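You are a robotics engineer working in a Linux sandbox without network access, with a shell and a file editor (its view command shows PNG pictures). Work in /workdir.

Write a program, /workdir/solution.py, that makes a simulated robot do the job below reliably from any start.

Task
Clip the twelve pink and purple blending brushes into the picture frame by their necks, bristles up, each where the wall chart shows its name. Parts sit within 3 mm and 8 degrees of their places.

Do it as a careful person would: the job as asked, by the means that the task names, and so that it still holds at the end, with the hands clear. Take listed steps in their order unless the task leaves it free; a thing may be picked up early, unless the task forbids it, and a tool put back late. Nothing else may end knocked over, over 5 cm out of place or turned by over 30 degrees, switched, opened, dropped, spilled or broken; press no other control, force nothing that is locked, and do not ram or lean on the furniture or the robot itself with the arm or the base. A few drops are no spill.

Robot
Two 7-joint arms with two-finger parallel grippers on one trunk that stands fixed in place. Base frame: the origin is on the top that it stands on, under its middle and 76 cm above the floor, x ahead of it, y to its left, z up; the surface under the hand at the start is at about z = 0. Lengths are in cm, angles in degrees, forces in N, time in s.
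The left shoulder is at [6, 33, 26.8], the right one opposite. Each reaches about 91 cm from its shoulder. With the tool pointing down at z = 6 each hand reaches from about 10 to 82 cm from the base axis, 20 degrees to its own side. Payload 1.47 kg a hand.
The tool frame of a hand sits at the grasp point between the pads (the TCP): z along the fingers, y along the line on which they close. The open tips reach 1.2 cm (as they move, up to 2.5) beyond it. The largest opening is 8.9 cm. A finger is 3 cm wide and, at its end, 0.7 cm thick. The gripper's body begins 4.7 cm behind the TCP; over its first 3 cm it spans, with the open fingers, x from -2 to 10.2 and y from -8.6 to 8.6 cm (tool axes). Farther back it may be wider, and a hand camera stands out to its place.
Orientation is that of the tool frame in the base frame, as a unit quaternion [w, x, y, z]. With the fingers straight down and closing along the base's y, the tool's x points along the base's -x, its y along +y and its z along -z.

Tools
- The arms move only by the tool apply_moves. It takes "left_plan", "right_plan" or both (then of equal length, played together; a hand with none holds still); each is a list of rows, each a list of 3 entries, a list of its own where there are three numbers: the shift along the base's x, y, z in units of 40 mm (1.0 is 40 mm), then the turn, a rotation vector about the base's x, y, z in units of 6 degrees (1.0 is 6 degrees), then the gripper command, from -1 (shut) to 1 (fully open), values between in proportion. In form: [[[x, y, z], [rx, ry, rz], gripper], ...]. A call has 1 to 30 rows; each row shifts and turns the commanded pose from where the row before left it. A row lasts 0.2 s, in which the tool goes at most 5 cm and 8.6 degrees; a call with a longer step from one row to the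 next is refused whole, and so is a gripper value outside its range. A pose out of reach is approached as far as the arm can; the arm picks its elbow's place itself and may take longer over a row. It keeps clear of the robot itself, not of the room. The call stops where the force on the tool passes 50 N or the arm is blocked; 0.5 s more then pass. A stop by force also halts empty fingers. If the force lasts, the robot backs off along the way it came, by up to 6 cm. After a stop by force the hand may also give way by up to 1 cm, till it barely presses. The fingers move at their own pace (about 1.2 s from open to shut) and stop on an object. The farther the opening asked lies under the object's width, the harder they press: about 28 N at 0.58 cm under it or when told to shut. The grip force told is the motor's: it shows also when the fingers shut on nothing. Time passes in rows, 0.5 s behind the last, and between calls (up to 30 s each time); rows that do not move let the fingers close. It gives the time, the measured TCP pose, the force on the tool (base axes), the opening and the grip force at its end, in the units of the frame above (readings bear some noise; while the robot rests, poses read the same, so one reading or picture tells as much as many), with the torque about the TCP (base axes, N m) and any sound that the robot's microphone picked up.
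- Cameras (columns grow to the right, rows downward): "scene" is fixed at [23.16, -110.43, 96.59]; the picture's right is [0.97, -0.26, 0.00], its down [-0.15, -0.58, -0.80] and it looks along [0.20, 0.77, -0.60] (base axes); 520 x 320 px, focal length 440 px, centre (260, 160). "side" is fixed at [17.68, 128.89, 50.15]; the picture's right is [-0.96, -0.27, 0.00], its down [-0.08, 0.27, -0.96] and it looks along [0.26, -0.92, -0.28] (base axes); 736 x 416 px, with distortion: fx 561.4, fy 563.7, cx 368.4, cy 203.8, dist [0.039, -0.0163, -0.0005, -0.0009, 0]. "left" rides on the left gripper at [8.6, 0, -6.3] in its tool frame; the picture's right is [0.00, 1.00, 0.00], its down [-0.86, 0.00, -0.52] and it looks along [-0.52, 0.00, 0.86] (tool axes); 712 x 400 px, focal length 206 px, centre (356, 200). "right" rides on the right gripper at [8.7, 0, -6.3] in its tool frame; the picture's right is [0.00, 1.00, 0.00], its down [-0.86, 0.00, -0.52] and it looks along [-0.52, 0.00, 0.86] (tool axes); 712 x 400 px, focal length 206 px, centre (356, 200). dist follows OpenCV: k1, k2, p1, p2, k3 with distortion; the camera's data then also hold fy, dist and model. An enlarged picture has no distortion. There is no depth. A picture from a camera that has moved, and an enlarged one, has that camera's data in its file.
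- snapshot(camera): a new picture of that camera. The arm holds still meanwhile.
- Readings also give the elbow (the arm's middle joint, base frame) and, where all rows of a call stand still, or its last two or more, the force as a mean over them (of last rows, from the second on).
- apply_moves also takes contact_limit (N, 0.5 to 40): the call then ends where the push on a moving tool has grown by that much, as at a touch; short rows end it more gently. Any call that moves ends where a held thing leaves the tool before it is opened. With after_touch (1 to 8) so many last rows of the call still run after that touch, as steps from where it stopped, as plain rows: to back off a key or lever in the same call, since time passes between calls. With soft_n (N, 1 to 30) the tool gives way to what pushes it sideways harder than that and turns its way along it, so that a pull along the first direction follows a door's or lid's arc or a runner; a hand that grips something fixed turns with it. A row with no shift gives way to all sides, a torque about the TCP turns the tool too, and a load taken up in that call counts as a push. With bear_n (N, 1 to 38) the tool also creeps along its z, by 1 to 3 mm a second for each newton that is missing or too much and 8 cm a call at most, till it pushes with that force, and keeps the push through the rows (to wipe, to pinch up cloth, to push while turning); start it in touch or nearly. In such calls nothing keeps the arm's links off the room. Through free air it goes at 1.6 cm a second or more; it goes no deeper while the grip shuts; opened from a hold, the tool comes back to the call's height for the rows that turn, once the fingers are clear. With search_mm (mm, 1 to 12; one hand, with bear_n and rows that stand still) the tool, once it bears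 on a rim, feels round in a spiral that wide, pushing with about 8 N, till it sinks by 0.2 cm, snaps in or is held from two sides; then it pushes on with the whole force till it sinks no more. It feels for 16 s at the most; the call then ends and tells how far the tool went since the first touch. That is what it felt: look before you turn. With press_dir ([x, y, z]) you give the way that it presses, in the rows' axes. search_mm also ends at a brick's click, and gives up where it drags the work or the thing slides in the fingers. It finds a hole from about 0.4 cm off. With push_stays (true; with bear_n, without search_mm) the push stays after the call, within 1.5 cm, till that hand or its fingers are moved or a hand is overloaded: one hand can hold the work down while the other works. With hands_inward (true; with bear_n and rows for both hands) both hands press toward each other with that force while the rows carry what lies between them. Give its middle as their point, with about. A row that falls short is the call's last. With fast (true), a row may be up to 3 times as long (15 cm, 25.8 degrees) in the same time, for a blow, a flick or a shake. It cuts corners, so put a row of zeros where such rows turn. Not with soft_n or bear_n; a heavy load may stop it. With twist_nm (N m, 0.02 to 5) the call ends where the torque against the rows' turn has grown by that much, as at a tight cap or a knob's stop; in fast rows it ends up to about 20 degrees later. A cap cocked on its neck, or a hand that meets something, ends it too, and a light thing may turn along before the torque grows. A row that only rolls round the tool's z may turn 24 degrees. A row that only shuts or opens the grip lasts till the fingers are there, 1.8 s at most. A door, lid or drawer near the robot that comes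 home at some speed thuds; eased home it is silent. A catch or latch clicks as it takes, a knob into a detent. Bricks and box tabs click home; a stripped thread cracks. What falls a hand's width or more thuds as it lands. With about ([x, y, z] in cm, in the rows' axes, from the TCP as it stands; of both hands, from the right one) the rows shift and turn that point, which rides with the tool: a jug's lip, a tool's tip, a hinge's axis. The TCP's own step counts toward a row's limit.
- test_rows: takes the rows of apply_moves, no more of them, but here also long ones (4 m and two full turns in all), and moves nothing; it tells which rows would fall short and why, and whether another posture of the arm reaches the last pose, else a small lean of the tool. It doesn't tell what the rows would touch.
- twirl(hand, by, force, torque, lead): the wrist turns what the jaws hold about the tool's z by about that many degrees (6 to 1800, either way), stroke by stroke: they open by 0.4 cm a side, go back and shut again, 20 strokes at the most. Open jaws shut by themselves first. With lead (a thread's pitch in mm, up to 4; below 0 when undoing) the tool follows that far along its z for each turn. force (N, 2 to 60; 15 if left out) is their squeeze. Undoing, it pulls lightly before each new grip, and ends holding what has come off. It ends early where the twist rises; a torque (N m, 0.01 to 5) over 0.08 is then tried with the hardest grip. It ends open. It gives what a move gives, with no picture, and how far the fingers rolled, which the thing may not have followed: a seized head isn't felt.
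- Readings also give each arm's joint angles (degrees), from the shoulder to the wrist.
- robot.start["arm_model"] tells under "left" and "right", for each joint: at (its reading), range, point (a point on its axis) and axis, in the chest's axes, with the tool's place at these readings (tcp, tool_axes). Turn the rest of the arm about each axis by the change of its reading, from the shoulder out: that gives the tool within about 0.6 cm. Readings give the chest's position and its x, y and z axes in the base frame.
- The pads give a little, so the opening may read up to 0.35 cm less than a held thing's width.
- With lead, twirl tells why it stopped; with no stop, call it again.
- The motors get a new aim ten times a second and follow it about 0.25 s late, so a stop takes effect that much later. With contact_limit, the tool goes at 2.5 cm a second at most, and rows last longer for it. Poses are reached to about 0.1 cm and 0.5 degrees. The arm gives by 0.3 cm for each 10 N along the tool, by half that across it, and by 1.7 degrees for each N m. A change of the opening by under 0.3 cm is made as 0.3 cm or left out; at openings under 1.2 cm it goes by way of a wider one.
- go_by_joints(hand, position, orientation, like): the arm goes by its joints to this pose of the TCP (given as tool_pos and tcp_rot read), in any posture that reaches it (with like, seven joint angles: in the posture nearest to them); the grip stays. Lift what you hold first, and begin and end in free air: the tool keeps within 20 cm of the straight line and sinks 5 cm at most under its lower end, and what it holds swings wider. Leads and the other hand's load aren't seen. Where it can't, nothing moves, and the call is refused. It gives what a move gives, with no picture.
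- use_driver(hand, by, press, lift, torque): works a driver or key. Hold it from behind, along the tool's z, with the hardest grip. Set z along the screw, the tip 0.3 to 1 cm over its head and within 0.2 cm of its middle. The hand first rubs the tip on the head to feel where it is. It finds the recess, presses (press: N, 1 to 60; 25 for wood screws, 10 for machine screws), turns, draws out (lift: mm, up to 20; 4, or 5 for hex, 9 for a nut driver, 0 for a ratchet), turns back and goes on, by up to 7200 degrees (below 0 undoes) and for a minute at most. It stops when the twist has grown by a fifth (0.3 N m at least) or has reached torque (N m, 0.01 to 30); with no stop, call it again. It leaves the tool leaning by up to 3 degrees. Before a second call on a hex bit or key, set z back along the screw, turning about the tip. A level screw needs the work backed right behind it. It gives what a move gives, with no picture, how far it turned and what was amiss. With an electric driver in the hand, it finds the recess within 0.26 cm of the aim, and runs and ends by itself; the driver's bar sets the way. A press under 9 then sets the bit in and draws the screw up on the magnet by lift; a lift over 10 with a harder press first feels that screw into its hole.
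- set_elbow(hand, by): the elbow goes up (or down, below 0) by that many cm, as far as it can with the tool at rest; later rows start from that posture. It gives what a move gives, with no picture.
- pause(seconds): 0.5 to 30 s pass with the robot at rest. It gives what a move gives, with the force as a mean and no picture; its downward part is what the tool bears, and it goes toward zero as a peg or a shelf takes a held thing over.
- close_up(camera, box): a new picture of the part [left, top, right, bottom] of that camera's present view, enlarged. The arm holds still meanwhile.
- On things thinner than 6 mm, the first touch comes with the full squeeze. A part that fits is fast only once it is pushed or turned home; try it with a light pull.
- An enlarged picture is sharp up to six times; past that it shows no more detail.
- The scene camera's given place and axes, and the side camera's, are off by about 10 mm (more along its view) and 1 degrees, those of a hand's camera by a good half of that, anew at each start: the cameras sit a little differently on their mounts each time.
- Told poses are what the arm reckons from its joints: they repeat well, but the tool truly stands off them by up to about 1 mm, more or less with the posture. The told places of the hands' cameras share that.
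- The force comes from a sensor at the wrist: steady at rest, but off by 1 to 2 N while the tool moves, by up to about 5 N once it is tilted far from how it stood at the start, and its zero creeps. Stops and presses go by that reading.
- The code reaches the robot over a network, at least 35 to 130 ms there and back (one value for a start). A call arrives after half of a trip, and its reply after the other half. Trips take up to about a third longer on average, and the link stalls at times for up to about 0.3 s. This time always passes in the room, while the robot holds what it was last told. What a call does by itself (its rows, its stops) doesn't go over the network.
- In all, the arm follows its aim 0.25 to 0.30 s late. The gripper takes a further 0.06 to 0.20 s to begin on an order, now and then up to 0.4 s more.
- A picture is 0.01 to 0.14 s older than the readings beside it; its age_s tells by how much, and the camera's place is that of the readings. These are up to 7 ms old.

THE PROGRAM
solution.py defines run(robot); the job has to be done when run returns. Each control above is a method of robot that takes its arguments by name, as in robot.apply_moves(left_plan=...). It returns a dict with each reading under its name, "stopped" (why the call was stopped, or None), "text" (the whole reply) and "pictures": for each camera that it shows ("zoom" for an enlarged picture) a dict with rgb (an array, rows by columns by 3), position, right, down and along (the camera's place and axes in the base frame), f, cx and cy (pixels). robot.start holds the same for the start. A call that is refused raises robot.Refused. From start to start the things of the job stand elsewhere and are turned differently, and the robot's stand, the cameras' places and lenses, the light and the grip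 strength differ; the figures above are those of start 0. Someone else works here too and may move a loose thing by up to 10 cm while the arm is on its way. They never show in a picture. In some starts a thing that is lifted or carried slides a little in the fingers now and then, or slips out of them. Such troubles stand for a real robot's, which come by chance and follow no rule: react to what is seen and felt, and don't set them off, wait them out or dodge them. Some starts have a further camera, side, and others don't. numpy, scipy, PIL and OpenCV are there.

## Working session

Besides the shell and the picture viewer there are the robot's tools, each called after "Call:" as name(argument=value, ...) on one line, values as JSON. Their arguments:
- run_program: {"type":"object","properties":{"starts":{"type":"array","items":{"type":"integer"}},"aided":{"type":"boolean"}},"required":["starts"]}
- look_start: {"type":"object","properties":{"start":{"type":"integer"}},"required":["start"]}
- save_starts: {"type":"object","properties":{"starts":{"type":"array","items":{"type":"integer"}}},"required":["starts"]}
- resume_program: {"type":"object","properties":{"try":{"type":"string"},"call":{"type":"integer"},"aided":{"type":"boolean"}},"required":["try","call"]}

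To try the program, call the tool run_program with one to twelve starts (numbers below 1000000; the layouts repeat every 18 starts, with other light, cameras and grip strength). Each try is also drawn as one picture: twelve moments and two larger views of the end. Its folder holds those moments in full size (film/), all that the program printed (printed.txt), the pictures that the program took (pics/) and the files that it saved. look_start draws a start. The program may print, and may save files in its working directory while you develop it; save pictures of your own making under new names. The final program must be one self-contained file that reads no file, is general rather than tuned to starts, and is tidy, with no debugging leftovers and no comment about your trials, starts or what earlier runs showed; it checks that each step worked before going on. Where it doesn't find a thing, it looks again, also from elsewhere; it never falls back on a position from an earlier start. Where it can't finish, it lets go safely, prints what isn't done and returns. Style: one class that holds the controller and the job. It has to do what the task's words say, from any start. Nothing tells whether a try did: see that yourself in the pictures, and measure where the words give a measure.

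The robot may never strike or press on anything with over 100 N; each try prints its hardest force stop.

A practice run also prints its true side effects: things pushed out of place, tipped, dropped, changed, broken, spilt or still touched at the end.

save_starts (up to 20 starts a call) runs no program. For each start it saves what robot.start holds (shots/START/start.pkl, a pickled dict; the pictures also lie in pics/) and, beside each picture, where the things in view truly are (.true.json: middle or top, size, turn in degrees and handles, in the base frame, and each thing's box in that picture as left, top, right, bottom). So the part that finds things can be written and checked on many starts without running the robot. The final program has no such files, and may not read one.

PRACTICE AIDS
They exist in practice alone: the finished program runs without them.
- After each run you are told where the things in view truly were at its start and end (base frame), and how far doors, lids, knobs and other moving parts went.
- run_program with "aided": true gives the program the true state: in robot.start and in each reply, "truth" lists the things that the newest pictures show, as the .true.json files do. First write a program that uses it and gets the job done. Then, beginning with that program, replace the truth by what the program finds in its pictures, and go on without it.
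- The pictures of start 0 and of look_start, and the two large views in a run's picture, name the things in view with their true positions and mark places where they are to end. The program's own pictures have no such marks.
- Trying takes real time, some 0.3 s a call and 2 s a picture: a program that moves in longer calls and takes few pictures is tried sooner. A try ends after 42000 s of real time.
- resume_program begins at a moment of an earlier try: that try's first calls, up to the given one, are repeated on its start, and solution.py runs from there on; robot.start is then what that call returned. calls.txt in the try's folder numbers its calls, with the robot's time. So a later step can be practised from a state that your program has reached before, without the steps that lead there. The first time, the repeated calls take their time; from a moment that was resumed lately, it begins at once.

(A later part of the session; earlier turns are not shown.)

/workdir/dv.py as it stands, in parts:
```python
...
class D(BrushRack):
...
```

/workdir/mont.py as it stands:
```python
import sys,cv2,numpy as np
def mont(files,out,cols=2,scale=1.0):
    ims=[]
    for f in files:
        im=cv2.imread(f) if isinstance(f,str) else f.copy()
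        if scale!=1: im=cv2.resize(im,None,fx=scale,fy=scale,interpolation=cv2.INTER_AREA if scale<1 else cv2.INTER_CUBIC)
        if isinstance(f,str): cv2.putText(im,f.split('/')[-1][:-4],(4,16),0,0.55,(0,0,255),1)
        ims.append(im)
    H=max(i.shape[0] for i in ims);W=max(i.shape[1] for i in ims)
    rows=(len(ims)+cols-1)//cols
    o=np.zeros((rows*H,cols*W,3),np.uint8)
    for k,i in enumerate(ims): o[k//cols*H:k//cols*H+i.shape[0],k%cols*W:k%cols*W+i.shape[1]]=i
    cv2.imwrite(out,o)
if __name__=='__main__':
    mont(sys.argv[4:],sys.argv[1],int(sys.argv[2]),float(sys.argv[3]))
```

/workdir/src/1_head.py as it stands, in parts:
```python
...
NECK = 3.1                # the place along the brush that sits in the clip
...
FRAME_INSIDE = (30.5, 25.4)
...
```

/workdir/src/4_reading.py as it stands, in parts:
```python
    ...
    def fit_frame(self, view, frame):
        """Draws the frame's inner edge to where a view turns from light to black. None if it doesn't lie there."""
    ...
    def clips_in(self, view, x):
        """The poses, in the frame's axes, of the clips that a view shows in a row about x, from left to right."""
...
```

Call:
run_program(starts=[54,55,56,57,58,59,65,20], aided=true)

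```text
start 54: the simulator could not run this start; take another

start 55: the program ran to its end; ended at 777 s after 480 calls; force stops 0; side effects: none; picture: runs/019_start55/film.png
truly, at the start (base frame, cm): blending brush middle [37.4, 45.5, 1.2], turned -1.0 degrees; blending brush middle [37.8, 41.9, 1.2], turned 8.0 degrees; blending brush middle [37.5, 37.7, 1.2], turned -10.0 degrees; blending brush middle [32.5, -7.9, 1.2], turned 9.0 degrees; blending brush middle [33.7, -11.0, 1.2], turned -5.0 degrees; blending brush middle [32.8, -14.4, 1.2], turned -1.0 degrees; blending brush middle [21.8, 43.6, 1.2], turned -107.0 degrees; blending brush middle [20.3, -15.3, 1.2], turned -86.0 degrees; blending brush middle [32.6, -17.3, 1.2], turned 1.0 degrees; blending brush middle [32.9, -20.3, 1.2], turned 5.0 degrees; blending brush middle [31.5, -28.0, 1.2], turned 8.0 degrees; blending brush middle [32.2, -22.9, 1.2], turned 4.0 degrees; loose clip tongue middle [55.3, 44.7, 0.7], turned to -0.0 degrees (shut 0.0, open 28.0); backing paper middle [50.9, 45.9, 0.1], its own corners [[50.2, 47.1, 0.2], [49.4, 45.8, 0.2], [51.5, 44.6, 0.2], [52.3, 45.9, 0.2]], 100% lying open; backing paper middle [50.7, 43.4, 0.1], its own corners [[49.6, 44.3, 0.3], [49.5, 42.7, 0.3], [51.9, 42.5, 0.1], [52.0, 44.0, 0.1]], 100% lying open; backing paper middle [53.2, 44.0, 0.1], its own corners [[52.0, 43.4, 0.1], [53.3, 42.6, 0.1], [54.4, 44.7, 0.4], [53.1, 45.4, 0.4]], 100% lying open
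truly, at the end (base frame, cm): blending brush middle [53.7, 24.8, 2.1], turned 1.0 degrees; blending brush middle [53.8, 20.5, 2.1], turned 0.0 degrees; blending brush middle [53.8, 16.1, 2.1], turned -1.0 degrees; blending brush middle [53.9, 11.4, 2.1], turned -1.0 degrees; blending brush middle [53.8, 7.9, 2.1], turned -1.0 degrees; blending brush middle [53.7, 4.3, 2.1], turned 0.0 degrees; blending brush middle [38.5, 24.0, 2.1], turned -2.0 degrees; blending brush middle [38.6, 20.0, 2.1], turned -1.0 degrees; blending brush middle [38.5, 16.0, 2.1], turned 0.0 degrees; blending brush middle [38.6, 12.1, 2.1], turned 0.0 degrees; blending brush middle [38.8, 8.4, 2.1], turned 1.0 degrees; blending brush middle [38.5, 4.8, 2.1], turned -1.0 degrees; next key middle [38.3, -52.8, 4.2], slid to -0.0 (shut 0.0, open 0.3); print key middle [38.3, -56.5, 4.2], slid to -0.0 (shut 0.0, open 0.3); blending brush middle [37.1, 49.2, 1.2], turned -1.0 degrees; loose clip tongue middle [25.7, -46.7, 1.1], turned to -0.0 degrees (shut 0.0, open 28.0)
truly, parts that move: loose clip tongue turns from 0 (shut) to 28 (open) degrees: -0 at the start, -0 to -0 on the way, -0 at the end; first lower clip tongue turns from 0 (shut) to 28 (open) degrees: -0 at the start, -0 to -0 on the way, -0 at the end; second lower clip tongue turns from 0 (shut) to 28 (open) degrees: -0 at the start, -0 to -0 on the way, -0 at the end; third lower clip tongue turns from 0 (shut) to 28 (open) degrees: -0 at the start, -0 to -0 on the way, -0 at the end; third upper clip tongue turns from 0 (shut) to 28 (open) degrees: -0 at the start, -0 to 3 on the way, -0 at the end; second upper clip tongue turns from 0 (shut) to 28 (open) degrees: -0 at the start, -0 to -0 on the way, -0 at the end; fourth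 upper clip tongue turns from 0 (shut) to 28 (open) degrees: -0 at the start, -0 to -0 on the way, -0 at the end; first upper clip tongue turns from 0 (shut) to 28 (open) degrees: -0 at the start, -0 to -0 on the way, -0 at the end
Clip 7: the fingers did not get the brush.
real 4736 clock 777.4 views 124 calls 378

start 56: the simulator could not run this start; take another

start 57: the program ran to its end; ended at 978 s after 590 calls; force stops 0; side effects: brush indigo is still touched; picture: runs/019_start57/film.png
truly, at the start (base frame, cm): blending brush middle [37.4, 40.5, 1.2], turned -1.0 degrees; blending brush middle [37.8, 36.9, 1.2], turned 8.0 degrees; blending brush middle [36.6, 32.6, 1.2], turned -11.0 degrees; blending brush middle [32.5, -12.9, 1.2], turned 9.0 degrees; blending brush middle [33.7, -16.0, 1.2], turned -5.0 degrees; blending brush middle [32.8, -19.4, 1.2], turned -1.0 degrees; blending brush middle [19.5, 39.7, 1.2], turned -109.0 degrees; blending brush middle [19.5, -19.3, 1.2], turned 74.0 degrees; blending brush middle [32.6, -22.3, 1.2], turned 1.0 degrees; blending brush middle [32.9, -25.3, 1.2], turned 5.0 degrees; blending brush middle [41.2, -33.6, 1.2], turned 33.0 degrees; blending brush middle [32.2, -27.9, 1.2], turned 4.0 degrees; sixth lower clip tongue middle [40.4, -0.7, 1.6], turned to -0.0 degrees (shut 0.0, open 28.0); fifth lower clip tongue middle [40.7, 2.9, 1.6], turned to -0.0 degrees (shut 0.0, open 28.0); sixth upper clip tongue middle [55.7, -1.3, 1.6], turned to -0.0 degrees (shut 0.0, open 28.0); fifth upper clip tongue middle [55.9, 2.4, 1.6], turned to -0.0 degrees (shut 0.0, open 28.0)
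truly, at the end (base frame, cm): blending brush middle [53.7, 19.8, 2.1], turned 3.0 degrees; blending brush middle [53.8, 15.4, 2.1], turned 0.0 degrees; blending brush middle [53.7, 11.0, 2.1], turned -1.0 degrees; blending brush middle [53.8, 6.4, 2.1], turned -1.0 degrees; blending brush middle [53.7, 2.8, 2.1], turned 0.0 degrees; blending brush middle [52.0, -13.8, 1.2], turned 0.0 degrees; blending brush middle [38.3, 18.8, 2.1], turned 0.0 degrees; blending brush middle [38.6, 14.9, 2.1], turned -1.0 degrees; blending brush middle [38.4, 10.9, 2.1], turned 0.0 degrees; blending brush middle [38.6, 7.0, 2.1], turned 0.0 degrees; blending brush middle [38.7, 3.2, 2.1], turned 2.0 degrees; blending brush middle [36.2, -48.7, 19.5], turned -27.0 degrees; next key middle [38.3, -57.8, 4.2], slid to -0.0 (shut 0.0, open 0.3); blending brush middle [37.1, 44.2, 1.2], turned -1.0 degrees; label strip middle [35.8, -43.6, 0.1], its own corners [[36.3, -40.3, 0.3], [34.5, -46.6, 0.3], [35.3, -46.9, 0.3], [37.1, -40.6, 0.3]], 100% lying open; loose clip tongue middle [25.7, -51.7, 1.1], turned to -0.0 degrees (shut 0.0, open 28.0)
truly, parts that move: sixth lower clip tongue turns from 0 (shut) to 28 (open) degrees: -0 at the start, -0 to -0 on the way, -0 at the end; fifth lower clip tongue turns from 0 (shut) to 28 (open) degrees: -0 at the start, -0 to -0 on the way, -0 at the end; sixth upper clip tongue turns from 0 (shut) to 28 (open) degrees: -0 at the start, -0 to -0 on the way, -0 at the end; fifth upper clip tongue turns from 0 (shut) to 28 (open) degrees: -0 at the start, -0 to -0 on the way, -0 at the end; loose clip tongue turns from 0 (shut) to 28 (open) degrees: -0 at the start, -0 to -0 on the way, -0 at the end; loose clip tongue turns from 0 (shut) to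 28 (open) degrees: -0 at the start, -0 to -0 on the way, -0 at the end; loose clip tongue turns from 0 (shut) to 28 (open) degrees: -0 at the start, -0 to -0 on the way, -0 at the end; first lower clip tongue turns from 0 (shut) to 28 (open) degrees: -0 at the start, -0 to -0 on the way, -0 at the end
Clip 6: something is in the way before the clip.
Clip 6: something is in the way before the clip.
Clip 6: something is in the way before the clip.
Clip 8: the hand did not get above the clip.
Clip 12: something is in the way before the clip.
Clip 12: something is in the way before the clip.
Clip 12: something is in the way before the clip.
real 6056 clock 977.8 views 130 calls 457

start 58: the program ran to its end; ended at 932 s after 606 calls; force stops 0; side effects: none; picture: runs/019_start58/film.png
truly, at the start (base frame, cm): blending brush middle [37.4, 35.5, 1.2], turned -1.0 degrees; blending brush middle [39.1, 31.8, 1.2], turned 7.0 degrees; blending brush middle [36.6, 27.6, 1.2], turned -11.0 degrees; blending brush middle [32.5, -17.9, 1.2], turned 9.0 degrees; blending brush middle [33.7, -21.0, 1.2], turned -5.0 degrees; blending brush middle [32.8, -24.4, 1.2], turned -1.0 degrees; blending brush middle [21.5, 36.9, 1.2], turned -98.0 degrees; blending brush middle [19.6, -26.2, 1.2], turned -89.0 degrees; blending brush middle [32.6, -27.3, 1.2], turned 1.0 degrees; blending brush middle [32.9, -30.3, 1.2], turned 5.0 degrees; blending brush middle [41.5, -39.0, 1.2], turned 29.0 degrees; blending brush middle [32.2, -32.9, 1.2], turned 4.0 degrees; sixth lower clip tongue middle [40.4, -5.7, 1.6], turned to -0.0 degrees (shut 0.0, open 28.0); fifth lower clip tongue middle [40.7, -2.1, 1.6], turned to -0.0 degrees (shut 0.0, open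 28.0); sixth upper clip tongue middle [55.7, -6.3, 1.6], turned to -0.0 degrees (shut 0.0, open 28.0); fourth lower clip tongue middle [40.6, 1.6, 1.6], turned to -0.0 degrees (shut 0.0, open 28.0)
truly, at the end (base frame, cm): blending brush middle [54.1, 14.7, 2.1], turned 1.0 degrees; blending brush middle [54.1, 10.2, 2.1], turned 1.0 degrees; blending brush middle [54.3, 5.8, 2.1], turned -1.0 degrees; blending brush middle [54.1, 1.2, 2.1], turned -1.0 degrees; blending brush middle [54.1, -2.2, 2.1], turned -2.0 degrees; blending brush middle [54.2, -7.2, 2.1], turned 0.0 degrees; blending brush middle [39.0, 13.7, 2.1], turned 0.0 degrees; blending brush middle [38.9, 9.9, 2.1], turned -1.0 degrees; blending brush middle [38.9, 5.9, 2.1], turned 0.0 degrees; blending brush middle [39.0, 2.0, 2.1], turned 0.0 degrees; blending brush middle [39.1, -1.8, 2.1], turned 1.0 degrees; blending brush middle [38.7, -5.4, 2.1], turned -1.0 degrees; label strip middle [31.2, -45.6, 0.1], its own corners [[29.1, -42.5, 0.1], [32.5, -49.1, 0.1], [33.3, -48.7, 0.1], [29.9, -42.1, 0.1]], 100% lying open; label strip middle [35.8, -48.6, 0.1], its own corners [[36.3, -45.3, 0.3], [34.5, -51.6, 0.3], [35.3, -51.9, 0.3], [37.1, -45.6, 0.3]], 100% lying open; label strip middle [28.0, -46.3, 0.0], its own corners [[26.6, -42.8, 0.1], [28.5, -50.1, 0.1], [29.3, -49.8, 0.1], [27.5, -42.6, 0.1]], 100% lying open; blank card middle [30.0, 51.5, 0.0], turned -86.0 degrees
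truly, parts that move: sixth lower clip tongue turns from 0 (shut) to 28 (open) degrees: -0 at the start, -0 to -0 on the way, -0 at the end; fifth lower clip tongue turns from 0 (shut) to 28 (open) degrees: -0 at the start, -0 to -0 on the way, -0 at the end; sixth upper clip tongue turns from 0 (shut) to 28 (open) degrees: -0 at the start, -0 to 8.2 on the way, 0 at the end; fourth lower clip tongue turns from 0 (shut) to 28 (open) degrees: -0 at the start, -0 to -0 on the way, -0 at the end; loose clip tongue turns from 0 (shut) to 28 (open) degrees: -0 at the start, -0 to -0 on the way, -0 at the end; loose clip tongue turns from 0 (shut) to 28 (open) degrees: -0 at the start, -0 to -0 on the way, -0 at the end; loose clip tongue turns from 0 (shut) to 28 (open) degrees: -0 at the start, -0 to -0 on the way, -0 at the end; third upper clip tongue turns from 0 (shut) to 28 (open) degrees: -0 at the start, -0 to -0 on the way, -0 at the end
Clip 3: the brush slipped out of the fingers.
Clip 6: the brush does not sit in its place.
Clip 6: the fingers did not get the brush.
Clip 6: the fingers did not get the brush.
Clip 8: the brush does not sit in its place.
Clip 9: the brush slipped out of the fingers.
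real 5608 clock 931.9 views 156 calls 464

start 59: the simulator could not run this start; take another

start 65: the program ran to its end; ended at 266 s after 455 calls; force stops 0; side effects: brush coral is still touched; picture: runs/019_start65/film.png
truly, at the start (base frame, cm): blending brush middle [32.4, 30.5, 1.2], turned -1.0 degrees; blending brush middle [32.8, 26.9, 1.2], turned 8.0 degrees; blending brush middle [31.6, 22.6, 1.2], turned -11.0 degrees; blending brush middle [27.5, -22.9, 1.2], turned 9.0 degrees; blending brush middle [28.7, -26.0, 1.2], turned -5.0 degrees; blending brush middle [27.8, -29.4, 1.2], turned -1.0 degrees; blending brush middle [17.8, 30.8, 1.2], turned -89.0 degrees; blending brush middle [15.1, -35.4, 1.2], turned -94.0 degrees; blending brush middle [27.6, -32.3, 1.2], turned 1.0 degrees; blending brush middle [27.9, -35.3, 1.2], turned 5.0 degrees; blending brush middle [29.3, -42.7, 1.2], turned 20.0 degrees; blending brush middle [27.2, -37.9, 1.2], turned 4.0 degrees; sixth lower clip tongue middle [35.4, -10.7, 1.6], turned to -0.0 degrees (shut 0.0, open 28.0); sixth upper clip tongue middle [50.7, -11.3, 1.6], turned to -0.0 degrees (shut 0.0, open 28.0); loose clip tongue middle [40.7, -30.5, 0.7], turned to -0.0 degrees (shut 0.0, open 28.0); adhesive clip middle [40.6, -30.4, 0.1], turned 121.0 degrees
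truly, at the end (base frame, cm): blending brush middle [47.8, 9.5, 2.1], turned 2.0 degrees; blending brush middle [48.0, 5.2, 2.1], turned 1.0 degrees; blending brush middle [48.1, 0.8, 2.1], turned 0.0 degrees; blending brush middle [27.5, -22.9, 1.2], turned 9.0 degrees; blending brush middle [28.7, -26.0, 1.2], turned -5.0 degrees; blending brush middle [27.8, -29.4, 1.2], turned -1.0 degrees; blending brush middle [36.7, 49.0, 17.5], turned -152.0 degrees; blending brush middle [15.1, -35.4, 1.2], turned -94.0 degrees; blending brush middle [27.6, -32.3, 1.2], turned 1.0 degrees; blending brush middle [27.9, -35.3, 1.2], turned 5.0 degrees; blending brush middle [29.3, -42.7, 1.2], turned 20.0 degrees; blending brush middle [27.2, -37.9, 1.2], turned 4.0 degrees; label strip middle [30.8, -53.6, 0.1], its own corners [[31.3, -50.3, 0.3], [29.4, -56.6, 0.3], [30.3, -56.9, 0.3], [32.1, -50.6, 0.3]], 100% lying open; label strip middle [26.2, -50.6, 0.1], its own corners [[24.1, -47.5, 0.1], [27.5, -54.1, 0.1], [28.3, -53.7, 0.1], [24.9, -47.1, 0.1]], 100% lying open; blank card middle [25.0, 46.5, 0.0], turned -86.0 degrees; label strip middle [23.0, -51.3, 0.0], its own corners [[21.6, -47.8, 0.1], [23.5, -55.1, 0.1], [24.3, -54.8, 0.1], [22.5, -47.6, 0.1]], 100% lying open
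truly, parts that move: sixth lower clip tongue turns from 0 (shut) to 28 (open) degrees: -0 at the start, -0 to -0 on the way, -0 at the end; sixth upper clip tongue turns from 0 (shut) to 28 (open) degrees: -0 at the start, -0 to -0 on the way, -0 at the end; loose clip tongue turns from 0 (shut) to 28 (open) degrees: -0 at the start, -0 to -0 on the way, -0 at the end; loose clip tongue turns from 0 (shut) to 28 (open) degrees: -0 at the start, -0 to -0 on the way, -0 at the end; loose clip tongue turns from 0 (shut) to 28 (open) degrees: -0 at the start, -0 to -0 on the way, -0 at the end; fourth upper clip tongue turns from 0 (shut) to 28 (open) degrees: -0 at the start, -0 to -0 on the way, -0 at the end; fifth upper clip tongue turns from 0 (shut) to 28 (open) degrees: -0 at the start, -0 to -0 on the way, -0 at the end; third upper clip tongue turns from 0 (shut) to 28 (open) degrees: -0 at the start, -0 to -0 on the way, -0 at the end
Clip 3: the brush is no longer where it was.
Clip 7: there is no room to lay the brush down.
Clip 7: there is no room to lay the brush down.
Clip 7: there is no room to lay the brush down.
Clip 4: there is no room to lay the brush down.
Clip 4: there is no room to lay the brush down.
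Clip 4: there is no room to lay the brush down.
Clip 5: there is no room to lay the brush down.
Clip 5: there is no room to lay the brush down.
Clip 5: there is no room to lay the brush down.
Clip 6: there is no room to lay the brush down.
Clip 6: there is no room to lay the brush down.
Clip 6: there is no room to lay the brush down.
Clip 8: there is no room to lay the brush down.
Clip 8: there is no room to lay the brush down.
Clip 8: there is no room to lay the brush down.
Clip 9: there is no room to lay the brush down.
Clip 9: there is no room to lay the brush down.
Clip 9: there is no room to lay the brush down.
Clip 10: there is no room to lay the brush down.
Clip 10: there is no room to lay the brush down.
Clip 10: there is no room to lay the brush down.
Clip 11: there is no room to lay the brush down.
Clip 11: there is no room to lay the brush down.
Clip 11: there is no room to lay the brush down.
Clip 12: there is no room to lay the brush down.
Clip 12: there is no room to lay the brush down.
Clip 12: there is no room to lay the brush down.
real 1364 clock 265.8 views 62 calls 148

start 20: the simulator could not run this start; take another
```

```bash
cd /workdir; ls runs | tail -9; for s in 55 57 58 65; do echo "== $s"; grep -E "FILL|TROUBLE|SLIP|STOP|JOINTS|SOUND|DROP|dropped" runs/019_start$s/log.txt | cut -c1-170 | head -42; done
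```

```text
018_start39
019_start20
019_start54
019_start55
019_start56
019_start57
019_start58
019_start59
019_start65
== 55
138s [524] v42 FILL 0 True frame [44.99 14.21  0.9   0.    0.    0.  ]
199s [871] v50 FILL 1 True frame [45.05 14.29  0.9   0.    0.    0.  ]
230s [1073] v57 FILL 2 True frame [45.17 14.27  0.9   0.    0.    0.  ]
  264s v60 TROUBLE the fingers did not get the brush
305s [1389] v69 FILL 6 True frame [45.33 14.37  0.9   0.4   0.    0.  ]
383s [2461] v78 FILL 3 True frame [45.72 14.75  0.9   0.28  0.    0.  ]
422s [2632] v84 FILL 4 True frame [45.8  14.71  0.9   0.28  0.    0.  ]
490s [3316] v90 FILL 5 True frame [45.82 14.67  0.9   0.28  0.    0.  ]
550s [3483] v97 FILL 7 True frame [46.11 14.42  0.9   0.12  0.    0.  ]
586s [3614] v103 FILL 8 True frame [46.19 14.44  0.9   0.12  0.    0.  ]
691s [4378] v111 FILL 9 True frame [46.25 14.44  0.9   0.12  0.    0.  ]
729s [4529] v117 FILL 10 True frame [46.31 14.42  0.9   0.12  0.    0.  ]
767s [4723] v123 FILL 11 True frame [46.37 14.44  0.9   0.12  0.    0.  ]
== 57
145s [559] v46 FILL 0 True frame [45.13  8.42  0.9   0.12  0.    0.  ]
177s [730] v52 FILL 1 True frame [45.15  8.4   0.9   0.12  0.    0.  ]
208s [939] v58 FILL 2 True frame [45.13  8.38  0.9   0.12  0.    0.  ]
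262s [1220] v65 FILL 6 True frame [45.44  8.66  0.9   0.4   0.    0.  ]
336s [1451] v74 FILL 3 True frame [45.46  8.5   0.9   0.52  0.    0.  ]
370s [2455] v80 FILL 4 True frame [45.48  8.48  0.9   0.52  0.    0.  ]
  398s v83 TROUBLE something is in the way before the clip
  468s v86 TROUBLE something is in the way before the clip
  505s v89 TROUBLE something is in the way before the clip
505s [3434] v89 FILL 5 False frame [45.48  8.46  0.9   0.52  0.    0.  ]
  642s v94 TROUBLE the hand did not get above the clip
694s [4564] v100 FILL 7 True frame [46.02  8.69  0.9   0.28  0.    0.  ]
731s [4738] v106 FILL 8 True frame [45.98  8.69  0.9   0.28  0.    0.  ]
793s [5059] v114 FILL 9 True frame [45.94  8.71  0.9   0.28  0.    0.  ]
831s [5281] v120 FILL 10 True frame [45.94  8.67  0.9   0.28  0.    0.  ]
  858s v123 TROUBLE something is in the way before the clip
  914s v126 TROUBLE something is in the way before the clip
  967s v129 TROUBLE something is in the way before the clip
967s [6013] v129 FILL 11 False frame [45.94  8.65  0.9   0.28  0.    0.  ]
== 58
143s [576] v45 FILL 0 True frame [45.05  3.89  0.9   0.    0.    0.  ]
174s [746] v51 FILL 1 True frame [45.07  3.87  0.9   0.    0.    0.  ]
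   SLIP 189.9 stopped in row 3 (left hand): the held thing left the tool; the commanded pose is now the measured one [ 27.02  27.42   8.82 167.94   0.2   -0.25] [ 56.13 -
  190s v55 TROUBLE the brush slipped out of the fingers
   DROP AT [ 30.45  26.7    6.72 -12.06  -0.11   0.01]
         true dropped [ 29.9  26.9   1.2 -12.    0. ] seen-true [ 0.55 -0.2   6.14 -0.06]
231s [1105] v69 FILL 2 True frame [45.07  3.85  0.9   0.    0.    0.  ]
287s [1375] v76 FILL 6 True frame [45.29  3.93  0.9   0.4   0.    0.  ]
362s [1564] v85 FILL 3 True frame [45.41  3.95  0.9   0.12  0.    0.  ]
398s [2600] v91 FILL 4 True frame [45.41  3.89  0.9   0.12  0.    0.  ]
   STOP 429.8 apply_moves stopped in row 13 (right hand): the force on the tool changed by as much as was asked; the commanded pose now lies on the row's line, as far alo
  465s v97 TROUBLE the brush does not sit in its place
  480s v99 TROUBLE the fingers did not get the brush
  496s v101 TROUBLE the fingers did not get the brush
496s [3461] v101 FILL 5 False frame [45.41  3.87  0.9   0.12  0.    0.  ]
  655s v112 TROUBLE the brush does not sit in its place
706s [4570] v118 FILL 7 True frame [45.99  3.92  0.9   0.    0.    0.  ]
   SLIP 741.0 stopped in row 3 (right hand): the held thing left the tool; the commanded pose is now the measured one [ 42.15  19.21   4.18 -90.79 -11.68   0.57] [  29.16
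  741s v121 TROUBLE the brush slipped out of the fingers
   DROP AT [ 32.62 -27.31   6.76   0.8    0.    -0.  ]
         true dropped [ 31.7 -27.4   1.2   1.    0. ] seen-true [ 0.92  0.09  6.18 -0.2 ]
789s [4875] v135 FILL 8 True frame [46.37  3.99  0.9  -0.64  0.    0.  ]
849s [5174] v143 FILL 9 True frame [46.37  3.97  0.9  -0.64  0.    0.  ]
887s [5392] v149 FILL 10 True frame [46.41  3.91  0.9  -0.64  0.    0.  ]
922s [5594] v155 FILL 11 True frame [46.43  3.89  0.9  -0.64  0.    0.  ]
== 65
130s [508] v42 FILL 0 True frame [39.85 -0.95  0.9   0.    0.    0.  ]
160s [687] v48 FILL 1 True frame [39.91 -0.93  0.9   0.    0.    0.  ]
  167s v50 TROUBLE the brush is no longer where it was
201s [958] v58 FILL 2 True frame [39.91 -1.01  0.9   0.    0.    0.  ]
  239s v61 TROUBLE there is no room to lay the brush down
239s [1181] v61 FILL 6 False frame [40.06 -1.17  0.9  -0.12  0.    0.  ]
239s [1209] v61 FILL 3 False frame [40.06 -1.17  0.9  -0.12  0.    0.  ]
239s [1234] v61 FILL 4 False frame [40.06 -1.17  0.9  -0.12  0.    0.  ]
239s [1261] v61 FILL 5 False frame [40.06 -1.17  0.9  -0.12  0.    0.  ]
239s [1282] v61 FILL 7 False frame [40.06 -1.17  0.9  -0.12  0.    0.  ]
239s [1301] v61 FILL 8 False frame [40.06 -1.17  0.9  -0.12  0.    0.  ]
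239s [1318] v61 FILL 9 False frame [40.06 -1.17  0.9  -0.12  0.    0.  ]
239s [1332] v61 FILL 10 False frame [40.06 -1.17  0.9  -0.12  0.    0.  ]
239s [1345] v61 FILL 11 False frame [40.06 -1.17  0.9  -0.12  0.    0.  ]
```

```bash
cd /workdir; for s in 54 56 59 20; do echo "== $s"; ls -la --time-style=full-iso runs/019_start$s | head -8 | cut -c24-; grep -E "FILL|TROUBLE|SLIP|STOP|JOINTS|SOUND|DROP|dropped" runs/019_start$s/log.txt | cut -c1-120 | tail -8; done; free -m; nproc; sed -n 1,400p runs/019_start55/calls.txt | sed -n '150,175p' | cut -c1-200
```

```text
== 54

nt  4096 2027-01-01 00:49:17.308122902 +0000 .
nt  4096 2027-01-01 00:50:20.804125223 +0000 ..
nt 20480 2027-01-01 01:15:50.296181125 +0000 .link
nt  8969 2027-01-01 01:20:20.404190997 +0000 log.txt
nt  4096 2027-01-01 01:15:34.667639397 +0000 pics
nt    45 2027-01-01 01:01:13.060149062 +0000 printed.txt
nt 75109 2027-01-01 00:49:16.528271511 +0000 solution.py
134s [538] v42 FILL 0 True frame [45.02  4.23  0.9   0.12  0.    0.  ]
  164s v48 TROUBLE the brush does not sit in its place
207s [878] v54 FILL 1 True frame [45.26  4.33  0.9   0.4   0.    0.  ]
242s [1113] v64 FILL 2 True frame [45.42  4.45  0.9   0.4   0.    0.  ]
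322s [1451] v74 FILL 6 True frame [45.55  4.66  0.9   0.68  0.    0.  ]
== 56

nt  4096 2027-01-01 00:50:04.916124642 +0000 .
nt  4096 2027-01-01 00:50:20.804125223 +0000 ..
nt 20480 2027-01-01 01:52:49.564262237 +0000 .link
nt 12665 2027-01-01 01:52:11.048260829 +0000 log.txt
nt 12288 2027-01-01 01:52:49.440262233 +0000 pics
nt     0 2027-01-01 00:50:04.386353939 +0000 printed.txt
nt 75109 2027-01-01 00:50:04.042594249 +0000 solution.py
177s [739] v49 FILL 1 True frame [45.14  4.11  0.9   0.24  0.    0.  ]
211s [948] v55 FILL 2 True frame [45.12  4.17  0.9   0.24  0.    0.  ]
   BY JOINTS left [33.8 11.1 21. ] [ 36. -21.   2. 141.   1.  60.  38.]
294s [1368] v65 FILL 6 True frame [45.33  4.42  0.9   0.4   0.    0.  ]
372s [2445] v74 FILL 3 True frame [45.54  4.37  0.9   0.24  0.    0.  ]
409s [2603] v80 FILL 4 True frame [45.6   4.35  0.9   0.24  0.    0.  ]
502s [3284] v86 FILL 5 True frame [45.6   4.33  0.9   0.24  0.    0.  ]
604s [3656] v95 FILL 7 True frame [45.76  4.22  0.9   0.12  0.    0.  ]
== 59

nt  4096 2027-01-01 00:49:09.696122624 +0000 .
nt  4096 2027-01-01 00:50:20.804125223 +0000 ..
nt 36864 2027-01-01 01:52:43.384262011 +0000 .link
nt 12361 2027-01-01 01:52:18.364261097 +0000 log.txt
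nt 12288 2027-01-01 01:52:43.380262011 +0000 pics
nt   158 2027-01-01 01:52:18.364261097 +0000 printed.txt
nt 75109 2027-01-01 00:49:08.981190221 +0000 solution.py
  616s v119 TROUBLE the brush was not found
616s [3554] v119 FILL 7 False frame [45.46 -6.03  0.9   0.24  0.    0.  ]
   SLIP 654.4 stopped in row 8 (right hand): the held thing left the tool; the commanded pose is now the measured one [ 
  654s v123 TROUBLE the brush slipped out of the fingers
   DROP AT [ 36.88 -13.     6.72   0.23  -0.11  -0.23]
         true dropped [ 34.4 -21.3   2.7  -5.    7. ] seen-true [2.48 8.3  4.64 5.23]
  765s v151 TROUBLE the brush was not found
765s [3789] v151 FILL 8 False frame [45.53 -6.16  0.9   0.24  0.    0.  ]
== 20

nt  4096 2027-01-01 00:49:15.516122837 +0000 .
nt  4096 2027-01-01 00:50:20.804125223 +0000 ..
nt 20480 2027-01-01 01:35:20.312223888 +0000 .link
nt 11527 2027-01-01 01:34:50.672222804 +0000 log.txt
nt 12288 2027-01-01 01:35:20.308223888 +0000 pics
nt     0 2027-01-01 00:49:15.128950205 +0000 printed.txt
nt 75109 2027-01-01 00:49:14.806074074 +0000 solution.py
140s [572] v45 FILL 0 True frame [45.22  4.32  0.9   0.    0.    0.  ]
176s [790] v55 FILL 1 True frame [45.28  4.4   0.9   0.    0.    0.  ]
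207s [994] v61 FILL 2 True frame [45.32  4.4   0.9   0.    0.    0.  ]
   BY JOINTS left [34.  10.9 21. ] [ 36. -21.   2. 141.   1.  60.  38.]
283s [1387] v70 FILL 6 True frame [45.47  4.47  0.9   0.4   0.    0.  ]
357s [1565] v79 FILL 3 True frame [45.76  4.67  0.9   0.12  0.    0.  ]
390s [2595] v85 FILL 4 True frame [45.8   4.63  0.9   0.12  0.    0.  ]
               total        used        free      shared  buff/cache   available
Mem:            3984         344        3670          13         188        3640
Swap:              0           0           0
2
150 191.8 s close_up
151 195.4 s apply_moves
152 195.4 s close_up
153 197.1 s apply_moves
154 198.7 s apply_moves
155 198.7 s close_up
156 198.9 s test_rows
157 201.1 s apply_moves
158 201.2 s snapshot
159 202.2 s test_rows
160 202.2 s test_rows
161 205.2 s apply_moves
162 205.3 s close_up
163 206.6 s apply_moves
164 208.8 s apply_moves
165 210.0 s apply_moves
166 211.2 s apply_moves
167 211.3 s test_rows
168 214.0 s apply_moves
169 214.1 s close_up
170 215.2 s apply_moves
171 219.3 s apply_moves
172 220.5 s apply_moves
173 222.5 s apply_moves
174 222.6 s close_up
175 226.6 s apply_moves
```

```bash
cd /workdir; dmesg 2>/dev/null | tail -3; cut -c1-190 runs/019_start57/log.txt | grep -v "^         true" | awk '/FILL 4 /,/FILL 5 /' ; cut -c1-190 runs/019_start57/log.txt | grep -v "^         true" | awk '/FILL 10 /,/FILL 11 /' | head -8; echo; echo 58; cut -c1-190 runs/019_start58/log.txt | awk '/FILL 4 /,/FILL 5 /'
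```

```text
370s [2455] v80 FILL 4 True frame [45.48  8.48  0.9   0.52  0.    0.  ]
   384s v82 take right [ 32.8  -19.46   0.58  -1.04   0.     0.  ] (-3.5, 180, 0) op 1.84 q 0.67
      sight [ 0.05 -2.56  3.03 -4.22] frame+ [ 0.02 -0.02] held [ -3.54   0.08  -2.12 179.85   0.23  -0.  ] op 1.84 F [0.6, 0.2, -0.3] Fh [-3.5, 1.3, 16.6] q [0.74 0.52]
      tip -0.34 F [0.2, 0.0, 0.7] tool [  49.75   -0.81    4.23 -179.31    0.34    0.  ] q [ 165.  -49. -120.  108.  -52.   56.   69.]
  398s v83 TROUBLE something is in the way before the clip
409s [2638] v83 lay_down(right) -> None
   423s v85 take right [ 52.1  -14.02   0.58  -0.26   0.     0.  ] (-3.5, 180, 0) op 1.89 q 0.66
      sight [-0.01 -2.5   3.11 -3.69] frame+ [-0.02  0.  ] held [  -3.47    0.09   -2.07 -179.97    0.11    0.34] op 1.89 F [0.5, 0.1, 0.1] Fh [-3.4, 0.9, 16.8] q [0.67 0.46]
      tip 0.44 F [0.3, 0.2, 0.2] tool [  49.81   -0.81    4.27 -179.54    0.11    0.23] q [ 165.  -49. -120.  107.  -52.   56.   69.]
  468s v86 TROUBLE something is in the way before the clip
478s [3324] v86 lay_down(right) -> None
   492s v88 take right [ 52.12 -13.95   0.58   0.5   -0.     0.  ] (-3.5, 180, 0) op 1.89 q 0.64
      sight [-0.04 -2.47  3.12 -2.93] frame+ [0. 0.] held [  -3.53    0.13   -2.18 -179.55    0.46    0.12] op 1.89 F [-0.3, 0.4, 0.2] Fh [-3.2, 0.8, 16.6] q [0.67 0.43]
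      tip -0.69 F [0.2, 0.4, 0.0] tool [  49.67   -0.6     4.23 -179.89    0.46    0.  ] q [ 166.  -49. -120.  108.  -52.   56.   69.]
  505s v89 TROUBLE something is in the way before the clip
505s [3434] v89 FILL 5 False frame [45.48  8.46  0.9   0.52  0.    0.  ]
831s [5281] v120 FILL 10 True frame [45.94  8.67  0.9   0.28  0.    0.  ]
   845s v122 take right [ 32.18 -27.91   0.58   4.17  -0.    -0.  ] (-3.5, 180, 0) op 1.84 q 0.77
      sight [ 0.05 -2.51  3.02  0.6 ] frame+ [0.   0.02] held [  -3.45    0.02   -2.12 -179.85    0.24   -0.22] op 1.84 F [0.6, 0.3, 0.8] Fh [-0.9, 1.0, 18.3] q [0.62 0.5 ]
      tip -0.17 F [0.1, 0.3, 1.4] tool [ 34.91  -0.29   4.25 179.66   0.11  -0.23] q [150. -82. -90. 129. -84.  85.  99.]
  858s v123 TROUBLE something is in the way before the clip
876s [5518] v123 lay_down(right) -> None
   899s v125 take right [ 16.08  -1.95   0.58 300.07  -0.    -0.  ] (-3.5, 180, 0) op 1.84 q 0.73
      sight [ 0.03 -2.48  3.09  0.52] frame+ [ 0.   -0.02] held [  -3.53    0.09   -2.   -179.81   -0.01   -0.26] op 1.84 F [0.5, 1.0, 1.1] Fh [-1.3, 2.0, 18.9] q [0.6  0.36]

58
398s [2600] v91 FILL 4 True frame [45.41  3.89  0.9   0.12  0.    0.  ]
   412s v93 take right [ 32.77 -24.4    0.58 358.59   0.    -0.  ] (-3.5, 180, 0) op 1.84 q 0.44
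         true take [ 32.8 -24.3   1.2  -2.    0. ] seen-true [-0.03 -0.1   0.    0.59]
      sight [ 0.06 -2.49  3.11 -0.79] frame+ [ 0.02 -0.04] held [ -3.57   0.02  -2.07 179.17  -0.11   0.14] op 1.84 F [-0.1, 0.0, -0.1] Fh [-6.1, 3.0, 17.9] q [0.65 0.4 ]
         true  [53.2 -8.2  5.3 -1.   8. ] seen-true [ 0.02 -0.03 -0.   -0.17]
      tip 0.57 F [0.0, 0.3, 0.0] tool [  49.53   -5.86    4.3  -179.54   -0.23    0.11] q [ 70.  31. -40. 117.  29.  42.  11.]
      sight [ 0.03 -1.86  0.39 -0.09] frame+ [0.04 0.  ] held [ -3.57   0.03  -2.11 178.9    0.5    0.15] op 1.84 F [-0.4, 0.4, 0.7] Fh [-6.1, 3.6, 18.0] q [0.69 0.53]
         true  [53.2 -7.6  2.6  0.   8. ] seen-true [ 0.03 -0.05 -0.01 -0.47]
   STOP 429.8 apply_moves stopped in row 13 (right hand): the force on the tool changed by as much as was asked; the commanded pose now lies on the row's line, as far along as the tool got
      sight [ 0.1  -1.37  0.32 -2.06] frame+ [-0.06  0.04] held [ -3.57   0.1   -2.11 177.91   0.51   0.15] op 1.89 F [0.2, 0.7, 1.6] Fh [-6.1, 3.5, 18.1] q [0.55 0.58]
         true  [53.2 -7.1  2.4 -2.   1. ] seen-true [ 0.04  0.01  0.04 -0.44]
      sight [ 0.16 -1.41  0.   -2.23] frame+ [ 0.   -0.02] held [ -3.57   0.1   -2.11 177.91   0.51   0.15] op 2.65 F [-0.3, 0.2, -0.3] Fh [-6.2, 3.6, 18.1] q [0.66 0.67]
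         true  [53.2 -7.   2.2 -3.  14. ] seen-true [ 0.08 -0.15 -0.1   0.39]
  465s v97 TROUBLE the brush does not sit in its place
  480s v99 TROUBLE the fingers did not get the brush
  496s v101 TROUBLE the fingers did not get the brush
496s [3461] v101 FILL 5 False frame [45.41  3.87  0.9   0.12  0.    0.  ]
```

```bash
cd /workdir; echo 55; cut -c1-190 runs/019_start55/log.txt | awk '/FILL 4 /,/FILL 5 /';  cut -c1-190 runs/019_start55/log.txt | awk '/FILL 10 /,/FILL 11 /'; echo 56;  cut -c1-190 runs/019_start56/log.txt | awk '/FILL 4 /,/FILL 5 /'; python dv.py 019_start58 3 0.7 93-101
```

```text
55
422s [2632] v84 FILL 4 True frame [45.8  14.71  0.9   0.28  0.    0.  ]
   439s v86 take right [ 32.88 -14.37   0.58  -1.22   0.    -0.  ] (-3.5, 180, 0) op 1.87 q 0.55
         true take [ 32.8 -14.4   1.2  -2.    0. ] seen-true [0.08 0.03 0.   0.78]
      sight [-0.01 -2.47  3.31 -0.05] frame+ [0.06 0.  ] held [ -3.52  -0.03  -2.02 179.48   0.15   0.01] op 1.87 F [0.1, -0.1, 0.1] Fh [-6.0, 2.0, 18.6] q [0.62 0.39]
         true  [53.1  2.1  5.4 -1.  16. ] seen-true [ 0.18  0.01  0.04 -0.27]
      tip 0.86 F [-0.4, -0.2, 0.5] tool [ 49.81   4.47   4.27 179.31  -0.11   0.23] q [ 69.  40. -33. 101.  28.  49.  24.]
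      sight [-0.03 -1.85  0.3   0.1 ] frame+ [-0.02  0.  ] held [ -3.52   0.01  -2.08 179.07   1.12   0.01] op 1.87 F [0.3, 0.1, 0.0] Fh [-5.9, 2.3, 18.6] q [0.66 0.52]
         true  [53.1  2.7  2.5  0.  16. ] seen-true [ 0.15  0.02 -0.06 -1.12]
      sight [0.   0.13 0.12 0.91] frame+ [ 0.   -0.04] held [ -3.52   0.04  -2.08 179.23   1.12   0.01] op 1.87 F [-0.1, 0.6, 1.5] Fh [-5.8, 2.2, 18.5] q [0.37 0.58]
         true  [53.2  4.4  2.1  0.   1. ] seen-true [ 0.11  0.04  0.11 -0.31]
      sight [0.02 0.05 0.   0.92] frame+ [-0.02  0.  ] held [ -3.52   0.04  -2.08 179.23   1.12   0.01] op 2.52 F [0.0, 0.1, 0.1] Fh [-5.8, 2.3, 18.6] q [0.51 0.57]
         true  [53.2  4.4  2.1  0.   0. ] seen-true [ 0.11 -0.03  0.   -0.3 ]
490s [3316] v90 FILL 5 True frame [45.82 14.67  0.9   0.28  0.    0.  ]
729s [4529] v117 FILL 10 True frame [46.31 14.42  0.9   0.12  0.    0.  ]
   745s v119 take right [ 32.24 -22.87   0.58   4.27  -0.    -0.  ] (-3.5, 180, 0) op 1.87 q 0.58
         true take [ 32.2 -22.9   1.2   4.    0. ] seen-true [ 0.04  0.03 -0.    0.27]
      sight [-0.06 -2.47  3.07 -2.07] frame+ [0.06 0.02] held [ -3.44   0.01  -2.07 179.24   0.11  -0.11] op 1.87 F [0.3, 0.4, -0.2] Fh [-0.7, -0.6, 17.5] q [0.63 0.46]
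         true  [38.4  2.5  5.2 -3.   8. ] seen-true [-0.01  0.08 -0.01 -0.45]
      tip -0.12 F [0.3, 0.1, 0.7] tool [ 34.98   4.87   4.21 179.77   0.     0.23] q [ 62.  19. -10. 127.   5.  35.  49.]
      sight [ 0.01 -1.79  0.16 -1.65] frame+ [-0.02 -0.02] held [ -3.44  -0.05  -2.06 179.32  -0.03  -0.11] op 1.87 F [0.1, 0.4, 1.0] Fh [-0.9, -0.1, 17.5] q [0.61 0.55]
         true  [38.5  3.2  2.3 -3.   8. ] seen-true [-0.05  0.03  0.   -0.03]
      sight [-0.01  0.    0.01  0.22] frame+ [0.   0.02] held [ -3.44  -0.01  -2.06 179.19  -0.03  -0.11] op 1.87 F [0.3, 0.2, 0.0] Fh [-1.1, -0.2, 17.4] q [0.43 0.53]
         true  [38.5  4.8  2.1 -1.   0. ] seen-true [-0.03  0.05  0.02 -0.16]
      sight [-0.1  -0.01  0.    0.34] frame+ [0.02 0.  ] held [ -3.44  -0.01  -2.06 179.19  -0.03  -0.11] op 2.52 F [0.3, 0.3, 0.1] Fh [-1.2, -0.2, 17.8] q [0.53 0.57]
         true  [38.5  4.8  2.1 -1.   0. ] seen-true [-0.11  0.04  0.   -0.04]
767s [4723] v123 FILL 11 True frame [46.37 14.44  0.9   0.12  0.    0.  ]
56
409s [2603] v80 FILL 4 True frame [45.6   4.35  0.9   0.24  0.    0.  ]
   424s v82 take right [ 32.8  -24.44   0.58 358.85  -0.     0.  ] (-3.5, 180, 0) op 1.92 q 0.43
         true take [ 32.8 -24.3   1.2  -2.    0. ] seen-true [ 0.   -0.14  0.    0.85]
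      sight [ 0.05 -2.66  3.22 -0.91] frame+ [0.02 0.  ] held [ -3.43   0.11  -2.2  179.23   0.43   0.12] op 1.92 F [0.8, -0.1, -0.4] Fh [-5.0, 1.8, 18.7] q [0.55 0.24]
         true  [53.2 -8.2  5.4 -1.  14. ] seen-true [ 0.06 -0.02 -0.06 -0.17]
      tip -0.14 F [0.6, -0.2, -0.2] tool [  49.72   -5.65    4.32 -179.43    0.34   -0.11] q [ 67.  30. -37. 117.  27.  41.  13.]
      sight [-0.03 -1.69  0.26  0.71] frame+ [0.02 0.02] held [ -3.43   0.07  -2.18 179.63   0.2    0.12] op 1.88 F [0.6, 0.2, 0.1] Fh [-4.9, 2.1, 18.6] q [0.55 0.46]
         true  [53.2 -7.3  2.4  1.  12. ] seen-true [-0.   -0.04 -0.01 -0.55]
      sight [ 0.08 -0.08  0.06 -0.97] frame+ [ 0.   -0.02] held [ -3.43   0.15  -2.18 178.54   0.2    0.11] op 1.88 F [0.6, -0.3, 0.7] Fh [-4.6, 2.1, 18.4] q [0.41 0.53]
         true  [53.3 -5.7  2.2 -1.   0. ] seen-true [ 0.01 -0.09 -0.04 -0.23]
      sight [ 0.12 -0.08  0.   -0.41] frame+ [-0.04 -0.02] held [ -3.43   0.15  -2.18 178.54   0.2    0.11] op 2.56 F [0.3, 0.0, -0.2] Fh [-4.8, 2.2, 18.5] q [0.48 0.58]
         true  [53.3 -5.8  2.1 -1.   0. ] seen-true [ 0.01 -0.04  0.    0.33]
502s [3284] v86 FILL 5 True frame [45.6   4.33  0.9   0.24  0.    0.  ]
```

View /workdir/tmp/m.png

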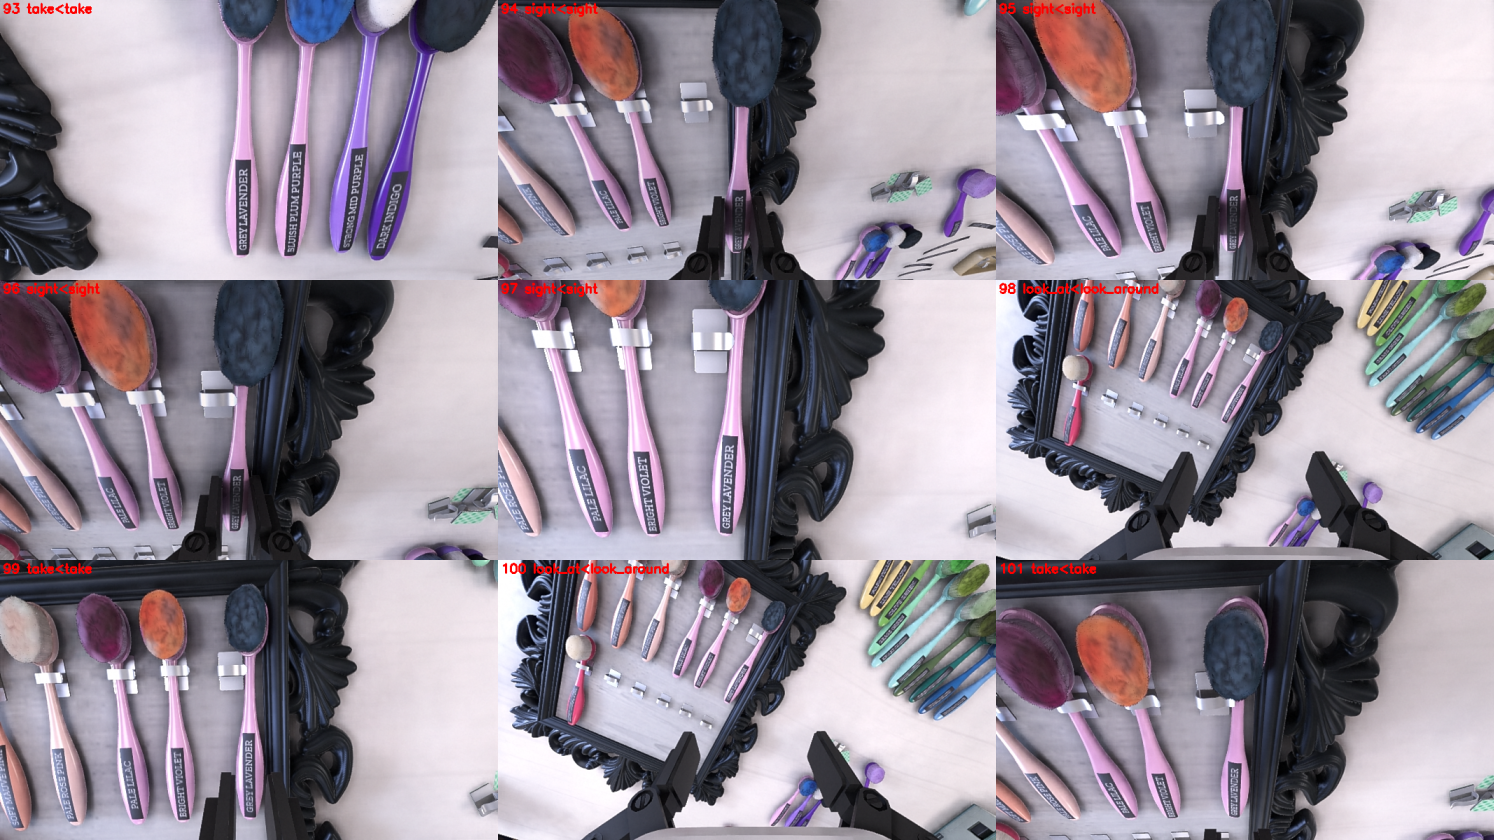

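```bash
cd /workdir; cat > t9.py <<'E'
from dv import *
for run in ['018_start38','018_start39','019_start55','019_start57','019_start58','019_start65']:
    s=D(run); print(run,'old rel', np.array(s.clips)[[0,5,6,11]][:,:2].ravel())
    f0=s.v(15).frame
    for k in range(15,20):
        v=s.v(k)
        if 'look_at<find_clips' in v.tag:
            f=s.fit_frame(v,f0)
            if f is None: print('  none'); continue
            s.frame=f; z=s.v(k+1); x=NECK+(1 if k==15 else -1)*FRAME_INSIDE[0]/4
            c=np.array(s.clips_in(z,x))
            print('   ',k,f-f0,len(c),c[[0,-1]][:,:2].ravel(), 'cam',v.position)
E
python t9.py
```

```text
018_start38 old rel [ 11.    10.02  10.89 -10.7   -4.36   9.06  -4.41 -10.1 ]
    15 [ 0.27 -0.04  0.   -0.12  0.    0.  ] 6 [ 10.71  10.08  10.65 -10.64] cam [59.5   4.79 17.17]
  none
018_start39 old rel [ 10.63  10.04  10.55 -10.64  -4.72   9.08  -4.73 -10.1 ]
  none
    17 [-0.23 -0.4   0.   -0.4   0.    0.  ] 6 [-4.55  9.46 -4.43 -9.72] cam [44.58  9.36 17.91]
019_start55 old rel [ 10.9   10.1   10.51 -10.6   -4.48   9.32  -4.81  -9.82]
  none
  none
019_start57 old rel [10.83 11.02 10.81 -9.6  -4.55  9.94 -4.52 -9.18]
  none
  none
019_start58 old rel [10.83 10.52 10.8  -9.94 -4.53  9.58 -4.51 -9.48]
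  none
    17 [-0.03  0.    0.    0.12  0.    0.  ] 6 [-4.48  9.6  -4.5  -9.48] cam [44.38  3.75 17.77]
019_start65 old rel [ 10.94  10.24  10.86 -10.42  -4.42   9.16  -4.45  -9.9 ]
    15 [ 0.23 -0.27  0.   -0.24  0.    0.  ] 6 [ 10.67  10.56  10.67 -10.1 ] cam [54.76 -0.82 17.75]
    17 [ 0.1   0.23  0.   -0.12  0.    0.  ] 6 [ -4.54   8.92  -4.53 -10.14] cam [39.44 -0.73 17.77]
```

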